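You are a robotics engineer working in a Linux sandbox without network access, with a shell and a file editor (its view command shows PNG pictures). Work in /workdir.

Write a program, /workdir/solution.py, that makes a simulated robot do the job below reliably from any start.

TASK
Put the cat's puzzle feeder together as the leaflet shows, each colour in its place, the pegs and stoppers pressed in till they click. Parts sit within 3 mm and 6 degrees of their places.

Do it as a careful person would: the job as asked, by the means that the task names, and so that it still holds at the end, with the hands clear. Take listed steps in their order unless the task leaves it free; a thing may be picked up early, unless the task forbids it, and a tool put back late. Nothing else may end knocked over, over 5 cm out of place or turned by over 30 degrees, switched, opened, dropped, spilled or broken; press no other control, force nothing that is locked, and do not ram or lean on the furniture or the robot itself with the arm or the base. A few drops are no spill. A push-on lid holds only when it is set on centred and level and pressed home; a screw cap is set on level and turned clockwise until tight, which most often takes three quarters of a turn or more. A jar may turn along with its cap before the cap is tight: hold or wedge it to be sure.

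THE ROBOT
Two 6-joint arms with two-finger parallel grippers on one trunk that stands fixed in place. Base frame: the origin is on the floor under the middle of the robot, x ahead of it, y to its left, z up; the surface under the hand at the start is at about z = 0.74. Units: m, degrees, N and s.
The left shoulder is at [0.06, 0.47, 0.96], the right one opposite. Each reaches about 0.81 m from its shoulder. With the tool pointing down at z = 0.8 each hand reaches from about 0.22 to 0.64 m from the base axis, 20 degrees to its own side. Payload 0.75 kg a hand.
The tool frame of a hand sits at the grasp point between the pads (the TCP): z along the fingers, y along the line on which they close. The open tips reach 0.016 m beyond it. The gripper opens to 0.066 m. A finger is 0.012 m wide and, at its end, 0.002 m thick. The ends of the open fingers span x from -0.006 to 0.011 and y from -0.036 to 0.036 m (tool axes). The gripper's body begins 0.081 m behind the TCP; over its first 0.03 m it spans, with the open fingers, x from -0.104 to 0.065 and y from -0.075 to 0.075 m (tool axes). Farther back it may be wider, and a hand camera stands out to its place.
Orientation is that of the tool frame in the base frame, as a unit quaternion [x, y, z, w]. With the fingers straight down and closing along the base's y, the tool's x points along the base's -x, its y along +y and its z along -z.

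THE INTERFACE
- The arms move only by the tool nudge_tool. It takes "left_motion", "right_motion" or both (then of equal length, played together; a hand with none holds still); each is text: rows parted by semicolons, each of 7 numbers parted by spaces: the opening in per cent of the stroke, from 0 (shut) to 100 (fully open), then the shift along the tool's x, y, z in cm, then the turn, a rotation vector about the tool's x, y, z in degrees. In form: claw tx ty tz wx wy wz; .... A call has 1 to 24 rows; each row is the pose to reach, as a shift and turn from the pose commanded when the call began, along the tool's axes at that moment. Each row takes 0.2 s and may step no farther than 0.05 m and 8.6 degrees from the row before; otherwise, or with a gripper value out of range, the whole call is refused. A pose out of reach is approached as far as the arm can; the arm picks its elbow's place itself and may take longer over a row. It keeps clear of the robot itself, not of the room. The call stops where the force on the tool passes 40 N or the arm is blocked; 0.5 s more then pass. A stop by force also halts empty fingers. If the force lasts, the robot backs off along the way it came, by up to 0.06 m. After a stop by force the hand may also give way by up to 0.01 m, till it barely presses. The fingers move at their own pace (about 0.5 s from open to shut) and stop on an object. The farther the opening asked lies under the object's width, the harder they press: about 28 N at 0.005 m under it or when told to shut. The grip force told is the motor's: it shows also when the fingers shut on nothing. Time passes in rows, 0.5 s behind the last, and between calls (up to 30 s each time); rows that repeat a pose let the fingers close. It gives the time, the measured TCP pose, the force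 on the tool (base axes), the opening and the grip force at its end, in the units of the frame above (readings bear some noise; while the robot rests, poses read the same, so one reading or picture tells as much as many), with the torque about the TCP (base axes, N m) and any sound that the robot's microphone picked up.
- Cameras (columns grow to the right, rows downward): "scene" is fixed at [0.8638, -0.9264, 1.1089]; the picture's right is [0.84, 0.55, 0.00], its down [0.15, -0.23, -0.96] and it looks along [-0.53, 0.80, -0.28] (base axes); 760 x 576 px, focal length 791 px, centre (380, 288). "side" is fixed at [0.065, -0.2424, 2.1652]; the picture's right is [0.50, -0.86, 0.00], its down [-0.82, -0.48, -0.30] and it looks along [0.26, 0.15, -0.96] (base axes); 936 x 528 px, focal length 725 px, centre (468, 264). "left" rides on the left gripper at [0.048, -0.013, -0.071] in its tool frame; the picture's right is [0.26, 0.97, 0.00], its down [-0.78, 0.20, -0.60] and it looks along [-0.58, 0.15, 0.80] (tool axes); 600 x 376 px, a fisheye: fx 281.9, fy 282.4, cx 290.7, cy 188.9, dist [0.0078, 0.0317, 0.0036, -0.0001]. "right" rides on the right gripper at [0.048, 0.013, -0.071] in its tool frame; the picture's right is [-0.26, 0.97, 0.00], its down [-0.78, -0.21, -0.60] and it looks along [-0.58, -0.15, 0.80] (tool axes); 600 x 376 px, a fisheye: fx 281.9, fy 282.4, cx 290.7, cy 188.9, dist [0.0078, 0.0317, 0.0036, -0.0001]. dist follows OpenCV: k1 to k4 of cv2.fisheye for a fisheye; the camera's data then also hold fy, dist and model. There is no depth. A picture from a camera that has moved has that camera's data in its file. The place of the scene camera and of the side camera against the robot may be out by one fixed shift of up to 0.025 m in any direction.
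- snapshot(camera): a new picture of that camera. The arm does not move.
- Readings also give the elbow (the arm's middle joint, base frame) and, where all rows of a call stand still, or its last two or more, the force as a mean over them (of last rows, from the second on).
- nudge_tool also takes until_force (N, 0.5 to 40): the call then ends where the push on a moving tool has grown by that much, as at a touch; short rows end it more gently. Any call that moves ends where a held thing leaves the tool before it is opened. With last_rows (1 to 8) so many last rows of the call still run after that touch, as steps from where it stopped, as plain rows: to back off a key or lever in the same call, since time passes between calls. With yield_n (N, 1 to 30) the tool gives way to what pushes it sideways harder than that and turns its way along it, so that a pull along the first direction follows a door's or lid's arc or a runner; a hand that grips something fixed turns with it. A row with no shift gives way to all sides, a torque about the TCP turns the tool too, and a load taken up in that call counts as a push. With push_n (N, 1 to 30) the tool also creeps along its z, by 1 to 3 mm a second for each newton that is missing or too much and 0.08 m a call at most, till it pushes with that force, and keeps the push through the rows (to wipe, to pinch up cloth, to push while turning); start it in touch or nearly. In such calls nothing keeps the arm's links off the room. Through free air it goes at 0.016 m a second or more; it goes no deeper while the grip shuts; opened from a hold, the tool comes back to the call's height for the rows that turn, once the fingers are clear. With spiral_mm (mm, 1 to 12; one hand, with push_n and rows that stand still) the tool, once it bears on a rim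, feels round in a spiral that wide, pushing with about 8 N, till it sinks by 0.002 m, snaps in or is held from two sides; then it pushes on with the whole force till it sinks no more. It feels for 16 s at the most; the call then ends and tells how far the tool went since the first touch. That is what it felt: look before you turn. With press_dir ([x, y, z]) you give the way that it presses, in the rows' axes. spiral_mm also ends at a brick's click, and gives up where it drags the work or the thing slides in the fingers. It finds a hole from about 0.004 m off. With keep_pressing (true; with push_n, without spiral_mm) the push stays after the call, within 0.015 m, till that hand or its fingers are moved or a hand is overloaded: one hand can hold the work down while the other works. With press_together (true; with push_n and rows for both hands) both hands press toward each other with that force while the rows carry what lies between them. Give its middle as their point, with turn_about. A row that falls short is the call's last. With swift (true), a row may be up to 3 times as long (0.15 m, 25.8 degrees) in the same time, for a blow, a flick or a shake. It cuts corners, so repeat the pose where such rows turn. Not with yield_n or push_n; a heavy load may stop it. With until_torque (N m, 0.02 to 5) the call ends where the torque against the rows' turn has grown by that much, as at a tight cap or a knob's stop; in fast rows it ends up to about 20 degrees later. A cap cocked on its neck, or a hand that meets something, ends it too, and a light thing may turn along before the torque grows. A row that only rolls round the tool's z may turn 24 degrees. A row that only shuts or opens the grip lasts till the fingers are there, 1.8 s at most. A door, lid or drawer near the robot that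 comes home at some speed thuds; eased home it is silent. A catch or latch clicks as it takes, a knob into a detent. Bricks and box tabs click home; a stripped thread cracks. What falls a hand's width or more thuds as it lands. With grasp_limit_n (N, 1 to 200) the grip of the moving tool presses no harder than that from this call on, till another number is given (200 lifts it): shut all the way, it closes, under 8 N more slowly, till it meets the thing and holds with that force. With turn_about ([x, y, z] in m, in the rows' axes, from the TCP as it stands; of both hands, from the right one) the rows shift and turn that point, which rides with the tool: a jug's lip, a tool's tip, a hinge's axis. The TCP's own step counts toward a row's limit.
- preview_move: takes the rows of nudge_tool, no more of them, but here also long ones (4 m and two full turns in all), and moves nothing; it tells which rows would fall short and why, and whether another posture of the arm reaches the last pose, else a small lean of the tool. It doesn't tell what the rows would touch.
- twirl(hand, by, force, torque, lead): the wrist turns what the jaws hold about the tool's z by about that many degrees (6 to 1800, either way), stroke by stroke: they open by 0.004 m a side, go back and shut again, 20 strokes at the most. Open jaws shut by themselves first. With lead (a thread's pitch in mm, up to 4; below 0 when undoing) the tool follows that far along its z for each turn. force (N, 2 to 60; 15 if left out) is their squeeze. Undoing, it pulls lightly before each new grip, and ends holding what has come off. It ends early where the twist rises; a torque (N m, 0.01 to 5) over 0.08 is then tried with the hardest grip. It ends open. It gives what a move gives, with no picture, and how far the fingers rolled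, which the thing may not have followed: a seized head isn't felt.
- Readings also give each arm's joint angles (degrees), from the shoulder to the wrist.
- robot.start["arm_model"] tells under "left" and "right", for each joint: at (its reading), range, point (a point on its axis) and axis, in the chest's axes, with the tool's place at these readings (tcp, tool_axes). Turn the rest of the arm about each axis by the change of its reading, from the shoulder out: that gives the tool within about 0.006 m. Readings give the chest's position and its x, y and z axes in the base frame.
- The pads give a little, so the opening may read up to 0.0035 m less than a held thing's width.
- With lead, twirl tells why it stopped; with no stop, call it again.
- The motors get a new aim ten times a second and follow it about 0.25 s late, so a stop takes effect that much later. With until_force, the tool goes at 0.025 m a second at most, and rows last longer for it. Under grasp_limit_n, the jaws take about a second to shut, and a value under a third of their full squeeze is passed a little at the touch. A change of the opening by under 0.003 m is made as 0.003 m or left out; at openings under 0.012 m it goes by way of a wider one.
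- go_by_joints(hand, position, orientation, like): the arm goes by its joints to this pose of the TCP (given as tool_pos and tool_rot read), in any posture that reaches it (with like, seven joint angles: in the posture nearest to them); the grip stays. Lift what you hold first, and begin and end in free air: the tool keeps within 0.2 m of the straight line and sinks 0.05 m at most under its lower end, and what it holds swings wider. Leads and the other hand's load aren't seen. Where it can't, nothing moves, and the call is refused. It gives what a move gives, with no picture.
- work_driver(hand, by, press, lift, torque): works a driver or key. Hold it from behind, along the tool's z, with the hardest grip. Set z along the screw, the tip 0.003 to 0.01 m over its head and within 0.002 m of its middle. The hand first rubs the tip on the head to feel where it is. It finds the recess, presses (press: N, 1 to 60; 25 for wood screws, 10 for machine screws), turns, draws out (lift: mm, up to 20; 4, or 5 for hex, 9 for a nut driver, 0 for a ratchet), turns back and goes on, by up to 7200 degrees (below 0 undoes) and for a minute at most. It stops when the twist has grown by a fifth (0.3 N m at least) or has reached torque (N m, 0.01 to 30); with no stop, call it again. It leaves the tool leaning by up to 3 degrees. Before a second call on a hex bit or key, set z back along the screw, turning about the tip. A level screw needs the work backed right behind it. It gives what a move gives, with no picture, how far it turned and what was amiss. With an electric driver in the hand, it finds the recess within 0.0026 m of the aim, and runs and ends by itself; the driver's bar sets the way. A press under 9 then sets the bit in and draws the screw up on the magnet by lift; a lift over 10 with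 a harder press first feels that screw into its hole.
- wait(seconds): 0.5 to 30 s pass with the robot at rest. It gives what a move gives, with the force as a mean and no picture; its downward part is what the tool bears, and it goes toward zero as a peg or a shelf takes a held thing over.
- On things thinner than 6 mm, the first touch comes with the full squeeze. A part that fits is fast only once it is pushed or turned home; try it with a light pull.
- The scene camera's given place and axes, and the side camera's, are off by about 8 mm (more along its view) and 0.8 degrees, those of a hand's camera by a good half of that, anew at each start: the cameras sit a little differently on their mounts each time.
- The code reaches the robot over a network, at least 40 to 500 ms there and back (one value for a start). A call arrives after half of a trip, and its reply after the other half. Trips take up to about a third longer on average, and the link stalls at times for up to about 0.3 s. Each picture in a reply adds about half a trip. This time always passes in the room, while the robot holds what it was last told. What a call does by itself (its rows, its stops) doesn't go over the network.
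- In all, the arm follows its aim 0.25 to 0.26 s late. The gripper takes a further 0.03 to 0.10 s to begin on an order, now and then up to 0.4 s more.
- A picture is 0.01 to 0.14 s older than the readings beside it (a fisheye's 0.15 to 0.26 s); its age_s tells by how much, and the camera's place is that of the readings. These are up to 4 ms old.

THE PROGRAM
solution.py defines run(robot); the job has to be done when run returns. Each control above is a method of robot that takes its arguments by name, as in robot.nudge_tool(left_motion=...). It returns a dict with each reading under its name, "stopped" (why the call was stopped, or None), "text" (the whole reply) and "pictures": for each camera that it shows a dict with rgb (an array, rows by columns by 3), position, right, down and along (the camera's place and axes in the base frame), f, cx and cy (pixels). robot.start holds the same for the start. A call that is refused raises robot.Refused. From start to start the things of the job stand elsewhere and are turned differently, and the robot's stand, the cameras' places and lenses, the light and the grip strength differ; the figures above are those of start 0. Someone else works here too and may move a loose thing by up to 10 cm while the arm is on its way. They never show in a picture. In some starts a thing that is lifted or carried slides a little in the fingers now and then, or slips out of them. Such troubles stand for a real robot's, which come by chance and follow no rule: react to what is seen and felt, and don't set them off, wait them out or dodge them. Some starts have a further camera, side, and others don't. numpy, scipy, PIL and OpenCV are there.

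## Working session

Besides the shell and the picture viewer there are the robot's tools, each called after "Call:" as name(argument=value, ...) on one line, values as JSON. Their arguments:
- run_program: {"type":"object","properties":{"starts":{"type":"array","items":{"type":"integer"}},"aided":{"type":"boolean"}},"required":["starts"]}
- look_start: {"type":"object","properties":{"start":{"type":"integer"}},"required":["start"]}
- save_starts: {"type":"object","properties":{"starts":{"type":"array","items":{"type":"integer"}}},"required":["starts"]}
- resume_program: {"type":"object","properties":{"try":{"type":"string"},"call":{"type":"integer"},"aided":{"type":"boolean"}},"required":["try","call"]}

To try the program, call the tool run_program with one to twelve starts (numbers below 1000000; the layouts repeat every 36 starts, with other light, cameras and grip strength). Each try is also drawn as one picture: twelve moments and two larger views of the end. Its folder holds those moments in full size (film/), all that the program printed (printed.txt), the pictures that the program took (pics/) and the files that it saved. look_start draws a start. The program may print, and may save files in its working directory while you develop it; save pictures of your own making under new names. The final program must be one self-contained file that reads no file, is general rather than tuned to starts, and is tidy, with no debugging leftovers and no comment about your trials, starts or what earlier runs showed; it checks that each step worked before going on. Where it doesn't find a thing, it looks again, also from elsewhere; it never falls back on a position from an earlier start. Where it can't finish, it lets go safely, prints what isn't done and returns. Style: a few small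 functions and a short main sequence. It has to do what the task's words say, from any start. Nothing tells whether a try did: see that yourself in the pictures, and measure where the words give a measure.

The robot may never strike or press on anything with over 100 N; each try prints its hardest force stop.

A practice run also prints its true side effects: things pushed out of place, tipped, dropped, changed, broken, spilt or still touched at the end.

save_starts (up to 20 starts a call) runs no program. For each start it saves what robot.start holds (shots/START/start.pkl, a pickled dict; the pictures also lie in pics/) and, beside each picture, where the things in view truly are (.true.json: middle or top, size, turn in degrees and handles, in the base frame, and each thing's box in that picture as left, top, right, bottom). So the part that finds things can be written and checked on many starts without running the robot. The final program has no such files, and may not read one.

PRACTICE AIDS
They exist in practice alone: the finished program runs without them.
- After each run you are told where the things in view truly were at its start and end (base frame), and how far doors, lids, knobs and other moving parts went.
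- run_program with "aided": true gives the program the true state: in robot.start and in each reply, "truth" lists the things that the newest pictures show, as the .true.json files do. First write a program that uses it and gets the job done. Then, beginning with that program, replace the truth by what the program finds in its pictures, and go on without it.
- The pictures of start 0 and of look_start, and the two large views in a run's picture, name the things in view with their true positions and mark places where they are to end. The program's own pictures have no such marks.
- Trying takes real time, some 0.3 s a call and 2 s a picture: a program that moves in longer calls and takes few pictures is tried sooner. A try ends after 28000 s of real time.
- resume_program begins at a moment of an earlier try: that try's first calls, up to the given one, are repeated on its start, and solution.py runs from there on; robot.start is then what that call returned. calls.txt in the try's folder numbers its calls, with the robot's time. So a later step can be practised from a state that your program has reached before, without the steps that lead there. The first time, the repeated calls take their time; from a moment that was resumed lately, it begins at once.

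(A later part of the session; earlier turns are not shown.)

```bash
cd /workdir; cat src/p8_work.py; cat dev/hooks.py dev/tr.sh dev/extra.py dev/mk.sh
```

```text
# ---------------------------------------------------------------- finding

SEARCH_ORDER = [KIT[i] for i in (0, 5, 1, 7, 8, 9, 3, 4, 6, 2)]


def zigzag(us, vs):
    return [(u, v) for i, u in enumerate(us) for v in vs[::(-1) ** i]]


SURVEYS = [(zigzag((-0.13, -0.38), (-0.14, -0.03, 0.08)) + zigzag((0.13, 0.38), (0.08, -0.03, -0.14)), 0.28, 90),
           (zigzag((-0.47, -0.27), (-0.12, 0.12)) + [(0, -0.14), (0, 0.14)] + zigzag((0.27, 0.47), (0.12, -0.12)), 0.22, 45),
           (zigzag((-0.52, -0.34, -0.16), (-0.08, 0.18)) + zigzag((0.16, 0.34, 0.52), (0.18, -0.08)), 0.22, 135)]


def survey(cell, spots, distance, heading=90):
    """Looks at the spots in turn and adds the missing parts that show."""
    for spot in spots:
        view = cell.look_at(np.array([*spot[:2], 0]), distance, heading)
        cell.views += [view] if view else []
    for view in cell.views:
        cell.rig.register(view, cell.things())
    if not cell.parts:
        cell.find_leaflet()
        for arm in cell.arms:
            cell.balance(arm)
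    cell.hints = []
    for kind in filter(cell.lacks, SEARCH_ORDER):
        cell.search(kind, cell.views)
        for view in cell.views:
            view.maps.pop(kind.paint, None)


def hunt(cell, enough):
    """Looks round the place where a part was lost and then, till there is enough, all over and closely at faint finds."""
    if cell.lost_at is not None:
        near, cell.lost_at = cell.lost_at, None
        survey(cell, [near - 0.03 * Y, near + 0.05 * Y], 0.24)
    for spots, distance, heading in SURVEYS:
        if not enough():
            survey(cell, spots, distance, heading)
        if cell.hints and not enough():
            survey(cell, cell.hints[:6], 0.17, 180 - heading)


def offset(kind, A, B):
    """How far apart (m) and how far turned (degrees) two poses of a part are, but for its symmetry."""
    turn = Rotation.from_matrix((inv(A) @ B @ kind.turns)[:, :3, :3]).magnitude().min()
    tilt = np.arccos(min(1, abs(A[:3, 2] @ B[:3, 2]) if len(kind.turns) > len(ROUND) else A[:3, 2] @ B[:3, 2]))
    return norm(carry(A, kind.shape.middle[None]) - carry(B, kind.shape.middle[None]))[0], (turn if kind.turns is HALF else tilt) / DEG


def within(kind, A, B, far, turned):
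    return np.less(offset(kind, A, B), (far, turned)).all()


def laid_flat(cell, kind, T):
    """The pose in which a part would rest squarely on what is under it, if T is near to one."""
    homes = [home for home in cell.homes(kind) if within(kind, home, T, 0.003, 6)]
    ups = np.vstack([Z, -Z, X, -X, Y, -Y] if kind.turns is HALF else [Z, -Z, unit(T[2, :3] * [1, 1, 0])]) @ T[:3, :3].T
    lean, middle = np.cross(ups[ups[:, 2].argmax()], Z), shift(carry(T, kind.shape.middle[None])[0])
    flat = middle @ twist([0, 0, 0, *lean]) @ inv(middle) @ T
    rim = carry(flat, kind.shape.points)
    rise = homes[0][2, 3] - flat[2, 3] if homes else (cell.terrain()(rim) - rim[:, 2]).max()
    return shift(rise * Z) @ flat if norm(lean) < 0.11 and abs(rise) < 0.003 else None


def recheck(cell, part, views):
    """The best fit of a resting part in fresh views, at its pose or at others near it."""
    kind = part.kind
    cell.parts.remove(part)
    best = cell.weigh(kind, part.pose, views, (2, 2, 1, 50, 50, 70), (3.5, 2.5, 1.5))
    if best.score < 0.75:
        masks = [cell.unexplained(view) for view in views]
        others = [cell.weigh(kind, T, views) for T in cell.guesses(kind, part.centre, views, masks, cell.terrain())]
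        best = max([best] + cell.apart(others), key=lambda one: one.score + 0.08 * (one is best))
    flat = laid_flat(cell, kind, best.pose)
    if flat is not None:
        flat = cell.weigh(kind, flat, views, (1, 1, 0.08, 1.5, 1.5, 30), ())
        best = flat if flat.score > best.score - 0.08 else best
    cell.parts.append(part)
    return best


def make_sure(cell, part, view, least=LIKELY):
    """Rechecks a part in this view, else from farther off. One that doesn't show is forgotten."""
    views, best = [view], recheck(cell, part, [view])
    if best.score < LIKELY:
        views = [view for view in (cell.look_at(part.centre, 0.19, heading) for heading in (45, 135)) if view] or views
        best = max(best, recheck(cell, part, views), key=lambda one: one.score)
    if best.score < least:
        forget(cell, part, views)
        raise Trouble(f"the {part.kind.name} isn't where it was")
    part.pose, part.score = best.pose, best.score


def forget(cell, part, views=()):
    cell.parts.remove(part)
    cell.views, cell.lost_at = list(views), part.centre
    cell.blanks.append(part.centre)


# ---------------------------------------------------------------- handling

def check_hold(cell, arm):
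    """Measures how the held part lies in the fingers: near to how it was taken, unless it has plainly slid."""
    if arm.width < 0.002:
        raise Trouble(f"the {arm.held.kind.name} slipped out")
    view = View(cell.watch(arm).picture, arm, False)
    view.pose, planes = arm.mount, faces(FINGER[0]) @ shift(-arm.width / 2 * Y)
    fingers = np.array([planes, planes * [1, -1, 1, 1]]) @ arm.mount
    (arm.grip, near), (slid, wide) = (
        fit_pose(arm.held.kind.shape, arm.first_grip, [view], np.array(sigma) * 1e-3, shift(TIP), lambda _: fingers, blurs=blurs, gap=0.008, trust=trust)
        for sigma, blurs, trust in (((0.7, 0.3, 0.7, 15, 20, 15), (2.5, 1.5), 0.1), ((3, 0.5, 3, 40, 150, 40), (6, 4, 2.5, 1.5), 0.02)))
    if wide.share > near.share + 0.1:
        arm.grip = arm.first_grip = slid


def follow_part(part, before, tool):
    """The tool's pose for a part that turned out to lie a little otherwise; round parts don't turn it about their axis."""
    middle = shift(part.kind.shape.middle)
    step = untwist(inv(before @ middle) @ part.pose @ middle)
    step[5] *= part.kind.turns is HALF
    return before @ middle @ twist(step) @ inv(before @ middle) @ tool


def close_on(part, leg, tool):
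    """Goes in from the stand-off and shuts the fingers. Returns whether they hold the part."""
    arm = leg.arm
    arm.creep(tool @ shift(-0.012 * Z))
    arm.step(tool)
    arm.squeeze(0)
    arm.grip = arm.first_grip = shift(-(inv(arm.tool()) @ tool @ shift(TIP))[1, 3] * Y) @ inv(arm.tool()) @ part.pose
    if abs(arm.width + 0.001 - leg.grasp.width) < (0.007 if leg.grasp.rough else 0.003) and arm.width > 0.002:
        return True
    arm.let_go(leg.opening)
    return False


def take(cell, part, leg):
    arm, before = leg.arm, part.pose
    stand_off = arm.joints(leg.tool @ shift(-BACK * Z))
    cell.use(arm)
    cell.travel(arm, stand_off, leg.opening)
    make_sure(cell, part, cell.watch(arm))
    tool = follow_part(part, before, leg.tool)
    if not within(part.kind, before, part.pose, 0.008, 20) or gaps(tool[None], np.vstack(hand(leg.opening)), cell.obstacles(part)).min() < -0.0045:
        raise Trouble(f"the {part.kind.name} lies otherwise")
    cell.use(arm)
    if norm(arm.tool()[:3, 3] - arm.tool(stand_off)[:3, 3]) > 0.015:
        cell.travel(arm, stand_off, leg.opening)
        cell.watch(arm)
    if not close_on(part, leg, tool):
        forget(cell, part)
        raise Trouble(f"the fingers missed the {part.kind.name}")
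    arm.held, cell.views = part, []
    arm.glide(shift(LIFT * Z) @ arm.tool())
    check_hold(cell, arm)


def pass_on(cell, part, first, second):
    giver, taker, kind = first.arm, second.arm, part.kind
    cell.travel(giver, giver.joints(first.offer))
    check_hold(cell, giver)
    hulls = np.vstack([cell.obstacles(part), giver.hulls()])
    air = Stop(part.pose).rate([taker], kind, [second.grasp], hulls)
    if np.isinf(air.cost).all():
        raise Trouble(f"the {kind.name} can't be passed on")
    second = air.leg(0)
    cell.travel(taker, taker.joints(second.tool @ shift(-BACK * Z)), second.opening)
    view, before = cell.look(taker), part.pose
    part.pose = fit_pose(kind.shape, before, [view], np.array([2, 2, 2, 20, 20, 20]) * 1e-3, shift(part.centre),
                         lambda view: giver.hulls() @ view.pose, blurs=(5, 3.5, 2.5, 1.5), gap=0.008, trust=0.1)[0]
    if not close_on(part, second, follow_part(part, before, second.tool)):
        raise Trouble(f"the other hand missed the {kind.name}")
    taker.held = part
    giver.let_go(first.opening)
    cell.park(giver)
    check_hold(cell, taker)


class Placing:
    """Brings a held part to the best of the stops that its grip allows."""

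    def __init__(self, cell, arm, stops):
        kind, hulls = arm.held.kind, cell.obstacles(arm.held)
        stops = [stop.rate([arm], kind, [Grasp(inv(arm.grip), arm.width + 0.002)], hulls) for stop in stops + last_resorts(cell, arm)]
        self.cell, self.arm, self.stop = cell, arm, min(stops, key=lambda stop: stop.cost.min() + stop.rest)
        if np.isinf(self.stop.cost).all():
            raise Trouble(f"the {kind.name} can't be put down")
        self.leg, depth = self.stop.leg(0), kind.shape.corners @ self.stop.pose[2, :3]
        self.turn, self.foot = inv(self.stop.pose) @ self.leg.tool @ arm.grip, kind.shape.corners[depth < depth.min() + 0.0015].mean(0)
        self.foot = carry(inv(self.turn), self.foot[None])

    def target(self):
        return (self.stop.pose if self.stop.goal is None else self.cell.rig.base @ self.stop.goal) @ self.turn

    def tool(self, height):
        """The tool's pose with the part this high over its place."""
        return shift(height * Z) @ self.target() @ inv(self.arm.grip)

    def height(self):
        return (carry(self.arm.tool() @ self.arm.grip, self.foot) - carry(self.target(), self.foot))[0, 2]

    def is_in(self):
        return self.height() < 0.45 * self.stop.entry

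    def press(self, height, forces, done, aside=np.eye(4)):
        self.arm.press(aside @ self.tool(height), carry(self.arm.grip, self.foot)[0], forces, done)

    def enter(self, attempt):
        """Lines the part up and lowers it into its hole. Later attempts aim a little aside, or feel for the hole."""
        arm, entry = self.arm, self.stop.entry
        aside = shift(RNG.normal(size=3) * [1, 1, 0] * (0.0006 if attempt > 1 else 0))
        arm.creep(self.tool(entry + 0.009))
        check_hold(self.cell, arm)
        arm.creep(aside @ self.tool(entry + 0.003))
        arm.step(aside @ self.tool(entry - 0.006))
        self.cell.rig.jolt(2e-4)
        if attempt in (3, 5, 7) and self.height() > entry - 0.003:
            arm.seek()
            self.cell.rig.jolt(0.0015)
        if self.height() < entry - 0.003:
            self.press(-0.001, (0, 3, 6), self.is_in)
        return self.is_in()

    def click(self):
        """Presses till it clicks, at need again a little to either side."""
        link = self.cell.link
        for side in (0, 0.0012, -0.0012):
            aside = shift(side * self.target()[:3, 0])
            if side and not link.latched:
                self.arm.step(aside @ self.tool(0.006))
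            self.press(0, (7, 12, 17, 22), lambda: link.latched, aside)

    def lower(self):
        arm, kind, entry = self.arm, self.arm.held.kind, self.stop.entry
        self.cell.travel(arm, arm.joints(self.tool(entry + 0.025)))
        check_hold(self.cell, arm)
        if not entry:
            arm.creep(self.tool(0.008))
        elif not any(map(self.enter, range(8))):
            raise Trouble(f"the {kind.name} won't go in")
        if kind.clicks and self.stop.goal is not None:
            self.click()
        else:
            self.press(-0.001, (0, 3) if entry else (0,), lambda: self.height() < 0.0015)
        arm.anchor()


def push_home(cell, part, goal):
    """Presses a part in from above with the shut fingertips."""
    top = (0, part.kind.shape.corners[:, 2].max(), 0)
    pokes = pinches(0, 0, STEEP, top) + pinches(0, 0, STEEP, top, turn=ACROSS)
    stop = Stop(cell.rig.base @ goal).rate(cell.arms, part.kind, pokes, cell.obstacles(part))
    if np.isfinite(stop.cost).any():
        leg = stop.leg(stop.cost.argmin())
        cell.use(leg.arm)
        cell.travel(leg.arm, leg.arm.joints(shift(0.035 * Z) @ leg.tool), 0)
        cell.watch(leg.arm)
        leg.arm.creep(shift(0.012 * Z) @ leg.tool)
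        leg.arm.press(leg.tool, TIP, (0, 8, 14, 20, 26), lambda: cell.link.latched)
        part.goal = goal if cell.link.latched else None
        leg.arm.glide(shift(LIFT * Z) @ leg.tool)


def put(cell, arm, stops):
    """Puts the held part at one of the stops and checks it there: by its click, or else by sight."""
    part, kind, link, placing = arm.held, arm.held.kind, cell.link, Placing(cell, arm, stops)
    goal, link.latched = placing.stop.goal, False
    try:
        placing.lower()
    except Trouble:
        if not (link.latched and placing.is_in()):
            raise
    part.pose, part.goal = placing.target(), goal if link.latched else None
    arm.let_go(placing.leg.opening)
    if goal is not None and link.latched:
        return
    part.goal = None
    make_sure(cell, part, cell.watch(arm), FAINT if placing.stop.entry else LIKELY)
    if goal is not None and kind.clicks and within(kind, part.pose, placing.target(), 0.01, 10):
        push_home(cell, part, goal)
    elif not kind.clicks and within(kind, part.pose, placing.target(), 0.0025, 5):
        part.goal = goal


def recover(cell):
    """After trouble: backs both hands off, finds a moved base again and puts down what is still held."""
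    for arm in sorted(cell.arms, key=lambda arm: arm.held is not None):
        hulls, part = cell.obstacles(arm.held), arm.held
        if part and arm.width < 0.002:
            arm.held = None
            forget(cell, part)
        if arm.held and part.centre[2] < 0.13:
            arm.glide(shift(0.025 * Z) @ arm.tool())
        elif not arm.held and gaps(arm.tool()[None], np.vstack(hand(arm.width)), hulls).min() < 0.015:
            arm.let_go(max(arm.opening, arm.width + 0.008))
    if cell.stray:
        cell.find_base()
    for arm in cell.arms:
        if arm.held:
            check_hold(cell, arm)
            put(cell, arm, chart(cell, arm.held, arm.held.kind.goals[0], arm.held.kind.grasps, cell.obstacles(arm.held))[1:])


def move(cell, part, goal, doubt, aside=False):
    legs, stops = plan(cell, part, goal, doubt, aside)
    take(cell, part, legs[0])
    if legs[1:]:
        pass_on(cell, part, *legs)
    put(cell, legs[-1].arm, stops)


def persist(cell, action, done, tries=12):
    """Repeats an action, with more doubt after each trouble, till it is done. Raises the last trouble if it never is."""
    trouble, troubles = None, 0
    for _ in range(tries):
        try:
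            if trouble:
                recover(cell)
            trouble = None
            if not done():
                action(min(0.4 * troubles, 2))
        except Trouble as new:
            trouble, troubles = new, troubles + 1
        if done() and not trouble:
            return
    raise trouble or Trouble("it didn't stay in place")


# ---------------------------------------------------------------- the job

def take_stock(cell):
    persist(cell, lambda _: cell.orient(), lambda: cell.leaflet is not None, 3)
    persist(cell, lambda _: hunt(cell, lambda: not any(map(cell.lacks, KIT))), lambda: cell.parts, 3)


def clear_the_way(cell):
    """Puts aside the parts that would be out of reach by the time of their step."""
    for part in [part for part in cell.parts if trapped(cell, part)]:
        with suppress(Trouble):
            persist(cell, lambda doubt: move(cell, part, part.kind.goals[0], doubt, True),
                    lambda: part not in cell.parts or not trapped(cell, part), 6)


def fit_part(cell, kind, goal):
    """Brings a part of the kind to the goal, at need by way of other stops."""
    def advance(doubt):
        hunt(cell, lambda: cell.loose(kind))
        if not cell.loose(kind):
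            raise Trouble(f"no {kind.name} was found")
        move(cell, choose(cell, cell.loose(kind), goal, doubt), goal, doubt)
    persist(cell, advance, lambda: any(part.goal is goal for part in cell.parts))


def hardest_first(cell, goals):
    shoulders = carry(cell.rig.robot, np.array([[0.06, 0.47, 0.96], [0.06, -0.47, 0.96]]))
    return sorted(goals, key=lambda goal: -norm(shoulders - (cell.rig.base @ goal)[:3, 3]).min())


def clear_hands(cell):
    """Puts down what is still held and takes both hands away."""
    with suppress(Trouble):
        recover(cell)
    for arm in cell.arms:
        with suppress(Trouble):
            cell.park(arm)


def run(robot):
    cell = Cell(robot)
    try:
        take_stock(cell)
        clear_the_way(cell)
        for kind in KIT:
            for goal in hardest_first(cell, kind.goals):
                fit_part(cell, kind, goal)
    except Trouble as trouble:
        fitted = [part.kind for part in cell.parts if part.goal is not None]
        print(f"Stopped: {trouble}. Not done:", ", ".join(kind.name for kind in KIT if fitted.count(kind) < len(kind.goals)))
    clear_hands(cell)
"Logging wrappers; patches the globals of solution.py."
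import time, pickle, os, traceback, numpy as np, cv2, re
np.set_printoptions(linewidth=200,precision=1,suppress=True)
class Out(BaseException): pass
class Spy:
    def __init__(s,robot): s.r=robot; s.start=robot.start; s.Refused=robot.Refused; s.f=open('log.pkl','wb'); s.n=0; s.last=robot.start; s.on=lambda *a:0; s.put('start',{},robot.start)
    def put(s,m,k,r):
        r=dict(r); r['pictures']={c:{a:b for a,b in p.items() if a!='rgb'} for c,p in r.get('pictures',{}).items()}
        pickle.dump((m,k,r),s.f); s.f.flush()
    def __getattr__(s,name):
        fn=getattr(s.r,name)
        def call(**k):
            r=fn(**k); s.n+=1; s.last=r; s.put(name,k,r); s.on(name,k,r); return r
        return call
def restore(G,c,path):
    d=pickle.load(open(path,'rb')); K=G['KIT']; c.rig.__dict__.update(d['rig']); c.leaflet=d['leaflet']; c.oriented=True
    c.parts=[G['Part'](K[i],T,None if g is None else K[i].goals[g],s) for i,T,g,s in d['parts']]
    for a,e in zip(c.arms,d['arms']):
        for k in ('mount','gains','opening','order','bias','grip'): setattr(a,k,e[k])
        a.first_grip=a.grip; a.held=None if e['held'] is None else c.parts[e['held']]
    return d
def install(G):
    F=open('trace.txt','w'); S={}; os.makedirs('v',exist_ok=True); inv,carry,untwist,shift=G['inv'],G['carry'],G['untwist'],G['shift']; MM=np.repeat([1e3,57.3],3)
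    def log(*a): print('%4d'%S['spy'].n,*a,file=F,flush=True)
    G['log']=log
    def safe(f,*a,**k):
        try: return f(*a,**k)
        except Exception: log('HOOK',traceback.format_exc()[-300:])
    def wrap(owner,name,before=None,after=None):
        old=owner.get(name) if isinstance(owner,dict) else getattr(owner,name,None)
        if old is None: return print('no hook',name)
        def new(*a,**k):
            t=safe(before,*a,**k) if before else None
            r=old(*a,**k)
            if after: safe(after,r,t,*a,**k)
            return r
        owner.__setitem__(name,new) if isinstance(owner,dict) else setattr(owner,name,new)
    def shot(tag,view,items):
        im=cv2.resize(view.rgb,None,fx=2,fy=2,interpolation=cv2.INTER_CUBIC); cell=S['cell']
        for shape,T,col,gap in [(G['BASE'],cell.rig.base,(0,255,255),.02),(G['MAT'],np.eye(4),(0,255,0),.03)]+[(a,b,(255,0,255),.012) for a,b in items]:
            C=inv(view.pose)@T
            for u in view.project(carry(C,view.outline(shape,C,gap)[0])): cv2.circle(im,tuple(int(x) for x in ((u+.5)*2-.5)*16),14,col,-1,cv2.LINE_AA,4)
        cv2.imwrite('v/%04d_%s.jpg'%(S['spy'].n,tag),im[...,::-1])
    def on(name,k,r):
        if time.time()-S['t']>G.get('LIMIT',3000) or os.path.exists('/tmp/stop') or os.path.exists('stop'): raise Out()
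        extra=[l for l in r['text'].split('\n') if not re.match(r'(time_s|left_|right_|chest|left joints allow|right joints allow|stops so far)',l) and l.strip()]
        if extra and name!='snapshot': log('   TEXT',' | '.join(extra)[:300])
    def lean(T): return '%.0f'%(np.degrees(np.arccos(-T[2,2]))*(1 if T[2,0]<0 else -1))
    def save(tag):
        c=S['cell']; K=G['KIT']
        pickle.dump(dict(n=S['spy'].n,rig=c.rig.__dict__,leaflet=c.leaflet,parts=[(K.index(p.kind),p.pose,None if p.goal is None else [g is p.goal for g in p.kind.goals].index(True),p.score) for p in c.parts],
            readings={k:v for k,v in c.link.readings.items() if k!='pictures'},
            arms=[dict(mount=a.mount,gains=a.gains,opening=a.opening,order=a.order,bias=a.bias,grip=a.grip,q=a.q,width=a.width,held=c.parts.index(a.held) if a.held else None) for a in c.arms]),open('v/%04d_%s.pkl'%(S['spy'].n,tag),'wb'))
    Cell,Arm,Rig,Placing=G['Cell'],G['Arm'],G['Rig'],G['Placing']
    def born(r,t,c,robot):
        S.update(cell=c)
        if G.get('RESUME'): S['spy'].n=restore(G,c,G['RESUME'])['n']
    wrap(Cell,'__init__',after=born)
    def complain(s,t): Exception.__init__(s,t); log('TROUBLE',t); S['T'].append('%d:%s'%(S['spy'].n,str(t)[:28]))
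    G['Trouble'].__init__=complain
    wrap(G,'fit',before=lambda *a,**k:0,after=lambda r,*a,**k:S.update(fits=(S.get('fits',[])+[r])[-3:]))
    def looked(v,t,c,a):
        f=S['fits'][-1]; S.update(view=v,reg=f); d=(c.rig.state[:3]-t)*[1e3,1e3,57.3]
        if c.stray or f.share<.6 or abs(d).max()>.7: log('   look',f.hits,f.counts,'STRAY'*c.stray,'base moved',d)
        if c.stray: shot('stray',v,[])
    wrap(Cell,'look',before=lambda c,a:c.rig.state[:3].copy(),after=looked)
    wrap(Cell,'find_base',before=lambda c:log('find_base'))
    wrap(G,'survey',after=lambda r,t,c,*a:log('survey',len(c.views),' '.join('%s%d'%(p.kind.name[:2],100*p.score) for p in c.parts if p.goal is None),'missing',[k.name for k in G['KIT'] if c.lacks(k)],'hints',len(c.hints)))
    wrap(G,'fit_part',before=lambda c,k,g:(log('=====',k.name,g[:3,3]*1e3),S.update(n0=S['spy'].n))[0],after=lambda r,t,c,k,g:(log('DONE',k.name,S['spy'].n-S['n0']),S['R'].append(k.name[:2])))
    wrap(G,'plan',before=lambda *a:save('plan'),after=lambda r,t,c,p,g,doubt,*a:log('plan',p.kind.name,p.centre*1e3,'up',p.pose[2,:3],' > '.join('%s%s w%.0f o%.0f lean %s c%.1f'%(l.arm.name,'*'*l.grasp.rough,l.grasp.width*1e3,l.opening*1e3,lean(l.tool),l.grasp.cost) for l in r[0]),'doubt %.1f'%doubt,a))
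    wrap(G,'recheck',before=lambda c,p,v:p.pose,after=lambda b,T,c,p,views:(log('  recheck %.2f'%b.score,np.array(G['offset'](p.kind,T,b.pose))*[1e3,1]),shot('check',views[-1],[(p.kind.shape,b.pose)])))
    wrap(G,'close_on',after=lambda r,t,p,l,tool:r and log('  closed w%.1f'%(l.arm.width*1e3),'miss',untwist(inv(tool)@l.arm.tool())*MM))
    wrap(Arm,'let_go',before=lambda a,o:(S.pop('ins',0),log('  let_go w%.1f'%(a.width*1e3))))
    def grip(r,old,c,a):
        at=shift(G['TIP']); f,w=S['fits'][-2:]; v=S['view']
        log('  grip %d/%d w%.1f'%(f.hits.sum(),f.counts.sum(),a.width*1e3),untwist(inv(at)@a.grip@inv(old)@at)*MM,'slid %.2f reg %d/%d'%(w.share-f.share,S['reg'].hits.sum(),S['reg'].counts.sum())); shot('grip',v,[(a.held.kind.shape,v.pose@inv(a.mount)@a.grip)])
    wrap(G,'check_hold',before=lambda c,a:a.grip,after=grip)
    wrap(Placing,'__init__',after=lambda r,t,p,c,a,stops:(S.update(ins=p),log('  place','GOAL' if p.stop.goal is not None else 'rack' if p.stop.entry else 'last' if p.stop.rest>150 else 'spot',p.target()[:3,3]*1e3,'cost %.1f rest %.1f lean %s q'%(p.stop.cost.min(),p.stop.rest,lean(p.tool(0))),(a.joints(p.tool(0))*57.3).round())))
    def sent(r,t,a,*x,**k):
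        p=S.get('ins')
        if p and p.arm is a and a.held:
            d=(carry(a.tool()@a.grip,p.foot)-carry(p.target(),p.foot))[0]-[0,0,p.stop.entry]
            log('     at',d*1e3,untwist(a.tool()@inv(p.tool(0)))[3:]*57.3,'F',np.array(S['spy'].last[a.name+'_contact_force']).round())
    wrap(Arm,'go',after=sent); wrap(Arm,'anchor',after=sent)
    wrap(Arm,'seek',before=lambda a:log('   seek'))
    wrap(G,'push_home',before=lambda *a:log('  push_home'))
    wrap(G,'recover',before=lambda *a:(S.pop('ins',0),log('  recover')))
    oldfp=G['fit_pose']
    def fit_pose(shape,T,views,*a,**k):
        r=oldfp(shape,T,views,*a,**k)
        if k.get('trust')==0.1 and k.get('blurs')[0]==5: safe(lambda:(log('  passed %d/%d'%(r[1].hits.sum(),r[1].counts.sum()),r[1].x*MM),shot('pass',views[0],[(shape,r[0])])))
        return r
    G['fit_pose']=fit_pose
    def routed(path,t,c,a,start,end):
        sp=np.vstack(G['hand'](a.width)); h=np.vstack([c.obstacles(a.held),c.other(a).hulls()])
        if a.held: sp=np.vstack([sp,np.c_[carry(a.grip,a.held.kind.shape.samples),np.zeros(40)]])
        P=[start]+path; Q=np.vstack([np.linspace(u,v,6) for u,v in zip(P,P[1:])]); g=G['gaps'](a.tool(Q),sp,h).min(1)
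        if g.min()<.004: log('   ROUTE gap %.1f at %d/%d ends %.1f %.1f'%(g.min()*1e3,g.argmin(),len(g),g[0]*1e3,g[-1]*1e3))
    wrap(Cell,'route',after=routed)
    real=G['run']
    def run(robot):
        S.update(spy=Spy(robot),T=[],R=[],t=time.time()); S['spy'].on=on; t=time.time()
        try: real(S['spy'])
        except Out: print('OUT')
        except Exception: log(traceback.format_exc()); print('CRASH',traceback.format_exc()[-300:])
        safe(save,'end'); line=' '.join(S['R'])+' | calls %d troubles %d real %.0f cpu %.0f'%(S['spy'].n,len(S['T']),time.time()-t,time.process_time()); print(line); log('END',line)
    return run
# tr.sh RUN from to : compact trace
awk -v a=$2 -v b=$3 '$1>=a && $1<=b' /workdir/runs/$1/trace.txt | sed -E 's/ +/ /g; s/\[ /[/g; s/\. / /g; s/\.\]/]/g; s/-0 /0 /g' | cut -c1-${4:-130}
LIMIT=3600
cd /workdir; cat src/p*.py > dev/core.py
[ "$1" = sol ] && cat dev/core.py $2 dev/hook.py > solution.py
true
```

```bash
cd /workdir/dev; grep -n "TROUBLE\|=====\|END" ../runs/016_start217/trace.txt | cut -c1-170 | sed -E 's/ +/ /g' | tail -45
```

```text
2: 35 ===== post [-15. 60. 8.]
18: 62 ===== post [-135. 60. 8.]
35: 90 ===== drum [-75. 60. 71.5]
52: 115 ===== stopper [-15. 60. 93.]
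71: 146 ===== stopper [-135. 60. 93.]
74: 148 TROUBLE the stopper lies otherwise
79: 154 TROUBLE the stopper lies otherwise
98: 189 TROUBLE it found no way there; nothing moved
99: 190 TROUBLE it found no way there; nothing moved
101: 194 TROUBLE the other hand missed the stopper
117: 225 TROUBLE it found no way there; nothing moved
139: 259 ===== tall peg [89. 24. 22.]
167: 307 ===== tall peg [45. 70. 22.]
214: 383 ===== tall peg [133. 70. 22.]
216: 386 TROUBLE the arm fell short
268: 463 ===== short peg [45. 24. 22.]
286: 491 ===== short peg [133. 24. 22.]
308: 530 ===== short peg [89. 70. 22.]
356: 613 ===== fence [ 56. -52. 8.]
364: 625 TROUBLE the fingers missed the fence
368: 629 TROUBLE the arm fell short
372: 633 TROUBLE the arm fell short
376: 637 TROUBLE the arm fell short
380: 641 TROUBLE the arm fell short
384: 645 TROUBLE the arm fell short
388: 649 TROUBLE the arm fell short
392: 653 TROUBLE the arm fell short
396: 657 TROUBLE the arm fell short
400: 661 TROUBLE the arm fell short
404: 665 TROUBLE the arm fell short
408: 669 TROUBLE the arm fell short
412: 673 TROUBLE the arm fell short
413: 676 END po po dr st st ta ta ta sh sh sh | calls 676 troubles 20 real 1626 cpu 44
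```

```bash
cd /workdir/dev; grep -n "TROUBLE\|=====\|END" ../runs/016_start244/trace.txt | cut -c1-150 | sed -E 's/ +/ /g' | head -60
```

```text
3: 35 ===== post [-135. 60. 8.]
10: 49 TROUBLE it found no way there; nothing moved
11: 50 TROUBLE it found no way there; nothing moved
38: 94 ===== post [-15. 60. 8.]
101: 207 ===== drum [-75. 60. 71.5]
119: 237 ===== stopper [-135. 60. 93.]
150: 294 ===== stopper [-15. 60. 93.]
180: 348 ===== tall peg [89. 24. 22.]
209: 394 ===== tall peg [45. 70. 22.]
240: 445 ===== tall peg [133. 70. 22.]
248: 458 TROUBLE it found no way there; nothing moved
252: 460 TROUBLE it found no way there; nothing moved
255: 461 TROUBLE it found no way there; nothing moved
260: 465 TROUBLE it found no way there; nothing moved
263: 466 TROUBLE it found no way there; nothing moved
265: 467 TROUBLE it found no way there; nothing moved
270: 473 TROUBLE it found no way there; nothing moved
274: 475 TROUBLE it found no way there; nothing moved
276: 476 TROUBLE it found no way there; nothing moved
281: 480 TROUBLE it found no way there; nothing moved
285: 482 TROUBLE it found no way there; nothing moved
287: 483 TROUBLE it found no way there; nothing moved
290: 484 TROUBLE it found no way there; nothing moved
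293: 486 TROUBLE it found no way there; nothing moved
296: 487 TROUBLE it found no way there; nothing moved
301: 491 TROUBLE it found no way there; nothing moved
305: 493 TROUBLE it found no way there; nothing moved
307: 494 TROUBLE it found no way there; nothing moved
309: 495 TROUBLE it found no way there; nothing moved
312: 496 TROUBLE it found no way there; nothing moved
315: 497 TROUBLE it found no way there; nothing moved
318: 498 TROUBLE it found no way there; nothing moved
321: 499 TROUBLE it found no way there; nothing moved
323: 500 TROUBLE it found no way there; nothing moved
325: 501 TROUBLE it found no way there; nothing moved
327: 502 TROUBLE it found no way there; nothing moved
329: 503 TROUBLE it found no way there; nothing moved
331: 504 TROUBLE it found no way there; nothing moved
333: 505 TROUBLE it found no way there; nothing moved
335: 506 TROUBLE it found no way there; nothing moved
337: 507 TROUBLE it found no way there; nothing moved
339: 508 TROUBLE it found no way there; nothing moved
344: 513 TROUBLE it found no way there; nothing moved
345: 513 TROUBLE the arm fell short
349: 515 TROUBLE it found no way there; nothing moved
350: 515 TROUBLE the arm fell short
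354: 517 TROUBLE it found no way there; nothing moved
355: 517 TROUBLE the arm fell short
359: 519 TROUBLE it found no way there; nothing moved
360: 519 TROUBLE the arm fell short
364: 521 TROUBLE it found no way there; nothing moved
365: 521 TROUBLE the arm fell short
369: 523 TROUBLE it found no way there; nothing moved
370: 523 TROUBLE the arm fell short
374: 525 TROUBLE it found no way there; nothing moved
375: 525 TROUBLE the arm fell short
379: 527 TROUBLE it found no way there; nothing moved
380: 527 TROUBLE the arm fell short
384: 529 TROUBLE it found no way there; nothing moved
385: 529 TROUBLE the arm fell short
```

```bash
cd /workdir/dev; sh tr.sh 016_start217 146 260 190; echo; sh tr.sh 016_start217 613 637 250
```

```text
 146 DONE stopper 31
 146 ===== stopper [-135 60 93]
 146 plan stopper [-79.3 169.7 -3.1] up [0.1 0.9 0.5] left w14 o30 lean 39 c0.0 > right w13 o29 lean -15 c0.5 doubt 0.0 (False,)
 148 recheck 0.60 [3.8 31.8]
 148 TROUBLE the stopper lies otherwise
 148 recover
 148 plan stopper [-80.6 172.9 -1.3] up [0 1 0] left* w15 o31 lean 34 c2.9 doubt 0.4 (False,)
 150 recheck 0.48 [0.5 2.9]
 154 recheck 0.60 [10.2 88.7]
 154 TROUBLE the stopper lies otherwise
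 154 recover
 154 plan stopper [-74.2 164.9 -1.3] up [0 1 0] left* w16 o32 lean 36 c3.4 doubt 0.8 (False,)
 156 recheck 0.73 [2 1.6]
 161 closed w13.0 miss [3.2 0.4 1 0.1 0.6 -0.1]
 163 grip 3/40 w13.0 [0 0 0 0 0 0] slid -0.03 reg 87/89
 163 place spot [-481 0 -1.3] cost 0.7 rest 8.4 lean 35 q [-18 31 118 59 41 -134]
 165 grip 2/40 w13.0 [-1.3 0 -0.9 0 -0.9 0 ] slid 0.11 reg 32/36
 167 at [-1.5 2.3 8.6] [0.3 0.3 0.2] F [2 2 3]
 169 at [-0.2 -0.4 0.3] [-0.2 -0.1 0 ] F [-9 -2 9]
 171 at [-0.2 0.1 0.5] [-0.1 -0.2 0 ] F [0 0 -2]
 171 let_go w13.0
 174 recheck 0.72 [5.8 27.9]
 174 plan stopper [-479.6 5.8 -1.3] up [0 1 0] left w14 o30 lean -15 c0.0 > right w14 o30 lean -35 c0.0 doubt 0.8 (False,)
 177 recheck 0.82 [1.3 5.9]
 182 closed w13.0 miss [0.6 -0.4 0 0 0.1 0.3]
 184 grip 46/61 w13.0 [0.2 0 0.1 -0.1 0 0 ] slid 0.06 reg 67/68
 187 grip 47/62 w13.0 [0.1 0 0.1 0 -0.1 0 ] slid 0.00 reg 114/133
 189 passed 39/47 [0.4 -0.6 0 0 0 0 ]
 189 TROUBLE it found no way there; nothing moved
 190 TROUBLE it found no way there; nothing moved
 192 let_go w20.5
 194 TROUBLE the other hand missed the stopper
 194 recover
 195 grip 44/62 w13.0 [0 0 0 0 0 0] slid 0.02 reg 110/130
 195 place spot [-480.7 0.7 -1.3] cost 0.2 rest 100.0 lean -15 q [-5 38 95 10 60 32]
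 198 grip 46/62 w13.0 [-0.1 0 0.1 0 -0.1 0 ] slid -0.11 reg 41/42
 200 at [0.6 -0.4 7.8] [-0.1 -0.1 -0.1] F [-1 0 4]
 202 at [0.3 -0.9 0 ] [-0.3 -0.2 -0.3] F [-5 -1 5]
 204 at [0.3 -0.9 0.1] [-0.3 -0.2 -0.3] F [-4 0 0]
 204 let_go w13.0
 207 recheck 0.67 [0.7 3.6]
 207 plan stopper [-479.8 0.6 -1 ] up [0 1 -0.1] left w13 o29 lean -11 c0.5 > right w21 o37 lean 36 c0.0 doubt 1.2 (False,)
 211 recheck 0.86 [0.9 3.7]
 216 closed w11.9 miss [0.7 1 -0.5 -0.1 0.4 -0.2]
 218 grip 35/56 w11.9 [0.6 0 0.3 0.1 -0.1 0 ] slid 0.07 reg 77/77
 221 grip 20/55 w11.9 [0.6 0 0.7 -0.3 0.2 -0.1] slid 0.24 reg 363/374
 223 passed 36/59 [-0.6 -0.3 0.2 -0.1 0 -0.1]
 225 TROUBLE it found no way there; nothing moved
 227 closed w21.2 miss [-0.1 -0.1 1.1 0.1 0 0.4]
 227 let_go w11.9
 231 grip 29/35 w21.2 [-0.5 0 -0.3 0 0.2 0 ] slid -0.02 reg 306/330
 231 place GOAL [130 -105 93] cost 0.7 rest 0.0 lean -30 q [40 13 120 39 28 107]
 233 grip 31/35 w21.2 [0 0 0 0 0 0] slid 0.01 reg 271/274
 235 at [-0.2 -0.6 9.2] [-0.1 0.1 0.3] F [1 0 4]
 236 grip 33/35 w21.2 [0 0 0 0 0 -0] slid -0.03 reg 256/261
 238 at [-0.2 -0.3 3.2] [0.1 0.1 0.2] F [1 1 3]
 240 at [-3.4 1.5 0.3] [0.5 1 0.1] F [-2 -2 11]
 242 at [-0.2 0.7 9.4] [-0.1 -0.1 -0.2] F [4 3 0]
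 243 grip 32/35 w21.2 [0 0 0 0 0 0] slid -0.02 reg 266/271
 245 at [0.4 0.1 2.9] [0 -0.1 0.2] F [0 0 4]
 247 at [-0.4 -0.1 -5.7] [0 0.1 0.2] F [0 0 5]
 249 at [-1.7 1.7 -12.3] [0.2 0.4 0.2] F [2 1 6]
 251 at [-1.1 1.6 -12.7] [0.2 0.3 -0.2] F [3 2 10]
 253 at [-1 1 -13.1] [0 0.3 -0.4] F [5 1 15]
 254 TEXT heard: snap
 255 at [-0.2 0.4 -14.3] [0.1 0.1 0.1] F [1 0 18]
 257 at [0 0.3 -13.9] [0.3 0 0.3] F [-3 -2 0]
 257 let_go w20.9
 259 DONE stopper 113
 259 ===== tall peg [89 24 22]
 259 plan tall peg [384.7 -126.6 9.4] up [1 0 0] right w18 o34 lean -2 c0.2 doubt 0.0 (False,)

 613 DONE short peg 83
 613 ===== fence [56 -52 8]
 613 plan fence [244.2 -84.7 19.5] up [0 0 1] right w6 o22 lean -50 c0.0 > left w6 o22 lean 45 c1.2 doubt 0.0 (False,)
 613 ROUTE gap -18.0 at 35/36 ends 23.3 -18.0
 615 TEXT right hand out of reach, approached as far as the arm can: row 13 (row 13: the arm would meet the robot's body; short by 0.022 m and 7.0 degrees)
 616 recheck 0.53 [0.8 0.2]
 616 ROUTE gap -17.8 at 35/36 ends 7.7 -17.8
 623 let_go w0.0
 625 TEXT right hand out of reach, approached as far as the arm can: row 3 (row 3: the arm would meet the robot's body; short by 0.012 m and 0.0 degrees)
 625 TROUBLE the fingers missed the fence
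 625 recover
 625 let_go w22.0
 627 TEXT right hand out of reach, approached as far as the arm can: row 3 (row 3: the arm would meet the robot's body; short by 0.005 m and 0.0 degrees)
 629 TROUBLE the arm fell short
 629 recover
 629 let_go w29.9
 631 TEXT right hand out of reach, approached as far as the arm can: row 2 (row 2: the arm would meet the robot's body; short by 0.017 m and 0.0 degrees)
 633 TROUBLE the arm fell short
 633 recover
 633 let_go w38.2
 635 TEXT right hand out of reach, approached as far as the arm can: row 2 (row 2: the arm would meet the robot's body; short by 0.017 m and 0.0 degrees)
 637 TROUBLE the arm fell short
 637 recover
 637 let_go w46.1
```

```bash
cd /workdir/dev; sh tr.sh 016_start244 35 60 200; echo; sh tr.sh 016_start244 445 466 200;  sh tr.sh 016_start244 505 517 250
```

```text
 35 survey 14 po69 po62 fe83 fe81 fe81 dr67 re82 ye70 bl73 ta86 ta85 ta76 sh86 sh83 sh83 we68 we63 we59 st56 st50 missing [] hints 0
 35 ===== post [-135 60 8]
 35 plan post [-364.3 24.7 42.4] up [0 0 1] left w22 o38 lean 10 c0.2 > right w14 o30 lean -20 c0.1 doubt 0.0 (False,)
 37 recheck 0.60 [1.2 0.7]
 42 closed w21.1 miss [-0.5 0.1 0.8 -0.1 -0.1 0 ]
 44 grip 168/195 w21.1 [0 0 0.3 0.1 -0.6 0 ] slid 0.03 reg 211/255
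 47 grip 155/192 w21.1 [-0.4 0 0.2 0.1 -0.4 0 ] slid 0.05 reg 261/267
 49 passed 89/99 [-1 0.5 -0.5 -0.6 -0.1 -0.6]
 49 TROUBLE it found no way there; nothing moved
 50 TROUBLE it found no way there; nothing moved
 52 closed w13.0 miss [-2.1 -0.7 1.9 0.4 -0.2 0 ]
 52 let_go w21.1
 56 grip 122/142 w13.0 [-0.2 0 -0.1 0.3 -0.1 0.1] slid -0.00 reg 162/163
 56 place spot [467.5 10 -1.1] cost 0.4 rest 3.6 lean 0 q [-15 31 107 -2 41 -101]
 59 grip 133/143 w13.0 [-0.1 0 -0.2 0 -0.2 0 ] slid -0.02 reg 75/75

 445 DONE tall peg 51
 445 ===== tall peg [133 70 22]
 445 plan tall peg [269.5 -141.2 9.8] up [1 0 0] right w18 o26 lean 34 c0.0 doubt 0.0 (False,)
 448 recheck 0.79 [1.1 2.2]
 453 closed w16.7 miss [0.8 1.1 -0.8 -0.1 0.3 0.2]
 455 grip 50/75 w16.7 [-0.1 0 0 0 0 0 ] slid -0.09 reg 100/103
 455 place GOAL [98.4 -150.7 22 ] cost 1.0 rest 0.0 lean -55 q [74 43 92 -44 85 -33]
 457 TEXT right hand out of reach, approached as far as the arm can: row 14 (row 14: the arm would meet the robot's body; short by 0.006 m and 1.0 degrees)
 458 grip 51/76 w16.7 [0 0 0 0 0.2 0.1] slid -0.00 reg 233/250
 458 TROUBLE it found no way there; nothing moved
 459 TEXT right hand out of reach, approached as far as the arm can: row 1 (row 1: the arm would meet the robot's body; short by 0.017 m and 0.0 degrees)
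 459 at [-1.2 -0.1 26.5] [0.3 0.7 -0.4] F [-3 -7 3]
 460 grip 46/76 w16.7 [0.3 0 0.1 0 -0.1 0 ] slid 0.05 reg 239/251
 460 TROUBLE it found no way there; nothing moved
 461 TEXT right hand out of reach, approached as far as the arm can: row 1 (row 1: the arm would meet the robot's body; short by 0.007 m and 0.0 degrees)
 461 at [-1.3 -0.1 26.6] [0.2 0.8 -0.4] F [-2 -7 2]
 461 TROUBLE it found no way there; nothing moved
 462 TEXT right hand out of reach, approached as far as the arm can: row 1 (row 1: the arm would meet the robot's body; short by 0.01 m and 0.0 degrees)
 462 at [-1.4 0.1 26.6] [0.4 0.8 -0.2] F [-2 -6 4]
 464 at [0.3 -0.3 7.6] [-0.1 -0.1 -0.1] F [-2 -10 3]
 465 grip 55/76 w16.7 [-0.3 0 -0.1 0 0 0 ] slid -0.16 reg 211/233
 465 TROUBLE it found no way there; nothing moved
 466 TEXT right hand out of reach, approached as far as the arm can: row 1 (row 1: the arm would meet the robot's body; short by 0.006 m and 0.0 degrees)
 466 at [-0.2 -0.6 6 ] [-0.1 -0.1 -0.1] F [-3 -8 4]
 466 TROUBLE it found no way there; nothing moved
 505 at [-4.6 5 3.1] [2.1 1.2 -1.5] F [0 10 -13]
 505 TROUBLE it found no way there; nothing moved
 506 at [-0.9 5.2 -9.4] [1.7 0.5 -1.7] F [-1 -5 -1]
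 506 TROUBLE it found no way there; nothing moved
 507 at [-1.7 4.4 -12.8] [1.4 0.9 -1.6] F [1 0 0]
 507 TROUBLE it found no way there; nothing moved
 508 at [-1.7 4.5 -13 ] [1.5 0.9 -1.7] F [0 -6 5]
 508 TROUBLE it found no way there; nothing moved
 509 at [-1.6 4.5 -13.1] [1.5 0.9 -1.7] F [-1 -2 9]
 511 at [-1.7 4.5 -13.1] [1.5 0.9 -1.7] F [2 8 -2]
 511 let_go w16.5
 513 TEXT right hand out of reach, approached as far as the arm can: row 2 (row 2: the arm would meet the robot's body; short by 0.018 m and 0.0 degrees)
 513 TROUBLE it found no way there; nothing moved
 513 TROUBLE the arm fell short
 513 recover
 513 let_go w34.6
 515 TEXT right hand out of reach, approached as far as the arm can: row 1 (row 1: the arm would meet the robot's body; short by 0.006 m and 1.0 degrees)
 515 TROUBLE it found no way there; nothing moved
 515 TROUBLE the arm fell short
 515 recover
 515 let_go w42.7
 517 TEXT right hand out of reach, approached as far as the arm can: row 1 (row 1: the arm would meet the robot's body; short by 0.006 m and 1.0 degrees)
 517 TROUBLE it found no way there; nothing moved
 517 TROUBLE the arm fell short
 517 recover
 517 let_go w50.5
```

```bash
cd /workdir/dev; sh tr.sh 016_start240 0 260 170 | grep -v "  at \| at \[" | cut -c1-170 | head -120
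```

```text
 35 survey 14 po77 po70 fe82 fe79 fe75 dr69 re82 ye77 bl61 ta88 ta81 ta78 sh90 sh84 sh79 we89 we87 we82 st50 missing ['stopper'] hints 1
 37 survey 15 po77 po70 fe82 fe79 fe75 dr69 re82 ye77 bl61 ta88 ta81 ta78 sh90 sh84 sh79 we89 we87 we82 st50 missing ['stopper'] hints 0
 58 survey 25 po77 po70 fe82 fe79 fe75 dr69 re82 ye77 bl61 ta88 ta81 ta78 sh90 sh84 sh79 we89 we87 we82 st50 missing ['stopper'] hints 0
 62 look [0 0] [0 0] base moved [0 0 0]
 83 survey 37 po77 po70 fe82 fe79 fe75 dr69 re82 ye77 bl61 ta88 ta81 ta78 sh90 sh84 sh79 we89 we87 we82 st50 missing ['stopper'] hints 1
 85 survey 38 po77 po70 fe82 fe79 fe75 dr69 re82 ye77 bl61 ta88 ta81 ta78 sh90 sh84 sh79 we89 we87 we82 st50 missing ['stopper'] hints 1
 85 plan stopper [-106.8 123.4 10.8] up [0.9 0.1 0.3] left* w24 o40 lean 24 c3.4 doubt 0.0 (True,)
 87 recheck 0.59 [6 102.5]
 87 TROUBLE the stopper lies otherwise
 87 recover
 87 plan stopper [-104.1 126.9 6.8] up [1 0 0] left* w23 o31 lean -23 c2.9 doubt 0.4 (True,)
 89 recheck 0.75 [0.3 2.8]
 94 let_go w0.0
 96 TROUBLE the fingers missed the stopper
 96 recover
 96 ===== post [-15 60 8]
 100 survey 2 po77 po70 fe82 fe79 fe75 dr69 re82 ye77 bl61 ta88 ta81 ta78 sh90 sh84 sh79 we89 we87 we82 st62 st62 missing [] hints 0
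 100 plan post [-364.5 24.6 42.2] up [0 0 1] left w22 o38 lean -45 c0.0 doubt 0.0 (False,)
 103 recheck 0.71 [1.9 2.5]
 108 closed w21.1 miss [-0.6 -1 -0.2 0.1 -0.1 0.2]
 110 grip 114/159 w20.8 [0 0 0.2 -0.2 -0.1 -0.4] slid 0.01 reg 143/145
 110 place GOAL [-15.1 59.4 8 ] cost 1.1 rest 0.0 lean -45 q [36 63 46 53 51 105]
 112 grip 124/157 w20.8 [-0.2 0 0.1 0.1 0.1 -0.1] slid -0.02 reg 365/375
 115 grip 118/157 w20.8 [0.1 0 0 0 0 0.1] slid 0.02 reg 357/359
 123 let_go w20.8
 126 recheck 0.85 [0.2 0.1]
 126 DONE post 30
 126 ===== post [-135 60 8]
 126 plan post [-304.2 24.3 43.2] up [0 0 1] left w22 o38 lean -20 c0.0 doubt 0.0 (False,)
 128 recheck 0.71 [1.3 1 ]
 133 closed w20.8 miss [-1.2 0.2 0.6 -0.2 0.1 -0.4]
 135 grip 114/157 w20.8 [0 0.1 0.3 0.2 0.3 0 ] slid -0.07 reg 135/154
 135 place GOAL [-135.1 58.6 8 ] cost 0.2 rest 0.0 lean -20 q [33 51 58 25 61 118]
 137 grip 120/156 w20.8 [-0.2 -0.1 -0.1 -0.2 -0.1 0.2] slid 0.01 reg 321/323
 140 grip 109/156 w20.8 [0 0 0 -0.1 -0.1 0 ] slid -0.01 reg 320/324
 148 let_go w20.8
 151 recheck 0.85 [1.5 1.4]
 151 DONE post 25
 151 ===== drum [-75 60 71.5]
 151 plan drum [-396.8 276.3 8.8] up [1 0 0] left w38 o46 lean -32 c0.0 doubt 0.0 (False,)
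 153 recheck 0.74 [2.3 3.5]
 158 closed w36.7 miss [0 -0.5 -0.5 -0.2 0 -0.1]
 160 look [7 0] [7 0] base moved [0 0 0]
 160 grip 157/196 w36.7 [0.1 0 1 0 0.9 0.2] slid -0.04 reg 7/7
 160 place GOAL [-75.2 58.3 71.5] cost 0.8 rest 0.0 lean -18 q [44 55 46 0 62 138]
 162 grip 128/191 w36.7 [-0.1 -0.1 -0.2 -0.1 -0.4 -0.5] slid 0.06 reg 244/263
 165 grip 121/188 w36.7 [1.8 0 0.2 -0.3 -1.3 0.3] slid 0.14 reg 231/245
 173 let_go w36.7
 176 recheck 0.73 [2 0.1]
 176 DONE drum 25
 176 ===== stopper [-15 60 93]
 176 plan stopper [127.3 146.1 3.1] up [0 0.9 -0.3] right w14 o30 lean 10 c0.0 doubt 0.0 (False,)
 179 recheck 0.00 [3.1 2.8]
 183 recheck 0.10 [2.8 94.9]
 183 TROUBLE the stopper isn't where it was
 183 recover
 187 survey 4 fe82 fe79 fe75 re82 ye77 bl61 ta88 ta81 ta78 sh90 sh84 sh79 we89 we87 we82 st62 st77 missing [] hints 0
 187 plan stopper [-102.2 177.2 -5 ] up [0 0.8 0.6] left* w23 o31 lean -41 c2.9 doubt 0.4 (False,)
 190 recheck 0.68 [10 98.8]
 190 TROUBLE the stopper lies otherwise
 190 recover
 190 let_go w31.7
 192 plan stopper [46.5 185 -1.7] up [-0.1 1 0 ] right* w16 o32 lean 32 c3.4 doubt 0.8 (False,)
 195 recheck 0.70 [1.7 1.7]
 200 closed w13.0 miss [0.6 -0.3 1.2 0.3 0.1 0.2]
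 202 grip 7/68 w12.7 [-0.1 0 0 0 0 0 ] slid 0.02 reg 60/61
 202 place spot [481 -60 -1.3] cost 0.5 rest 4.0 lean 31 q [2 33 110 -30 59 133]
 205 grip 6/68 w12.7 [-0.1 0 0 0 0.1 0 ] slid 0.05 reg 36/38
 211 let_go w12.7
 214 recheck 0.72 [4 29]
 214 plan stopper [480.4 -56 -1.3] up [0 1 -0] right w14 o30 lean 40 c0.0 doubt 0.8 (False,)
 217 recheck 0.66 [1.2 0.9]
 222 closed w12.7 miss [0.4 -1.2 0.2 0.4 0.1 -0.3]
 224 grip 29/39 w12.7 [-0.2 0 -0.2 0 0 -0.1] slid 0.03 reg 90/99
 224 place GOAL [-15 58.3 93 ] cost 1.2 rest 0.0 lean -50 q [56 44 76 -63 45 -89]
 227 grip 13/38 w12.7 [1.4 0 0.5 0.1 0.5 0 ] slid 0.21 reg 219/232
 230 grip 20/40 w12.7 [0.2 0 0.1 0 0 0 ] slid 0.04 reg 226/236
 241 TEXT heard: snap
 244 let_go w12.7
 246 DONE stopper 70
 246 ===== stopper [-135 60 93]
 246 TROUBLE no way to take the stopper
 246 recover
 246 TROUBLE no way to take the stopper
 246 recover
 246 TROUBLE no way to take the stopper
 246 recover
 246 TROUBLE no way to take the stopper
 246 recover
 246 TROUBLE no way to take the stopper
 246 recover
 246 TROUBLE no way to take the stopper
 246 recover
 246 TROUBLE no way to take the stopper
 246 recover
 246 TROUBLE no way to take the stopper
 246 recover
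 246 TROUBLE no way to take the stopper
 246 recover
 246 TROUBLE no way to take the stopper
 246 recover
 246 TROUBLE no way to take the stopper
 246 recover
 246 TROUBLE no way to take the stopper
 246 recover
 249 END po po dr st | calls 249 troubles 16 real 605 cpu 39
```

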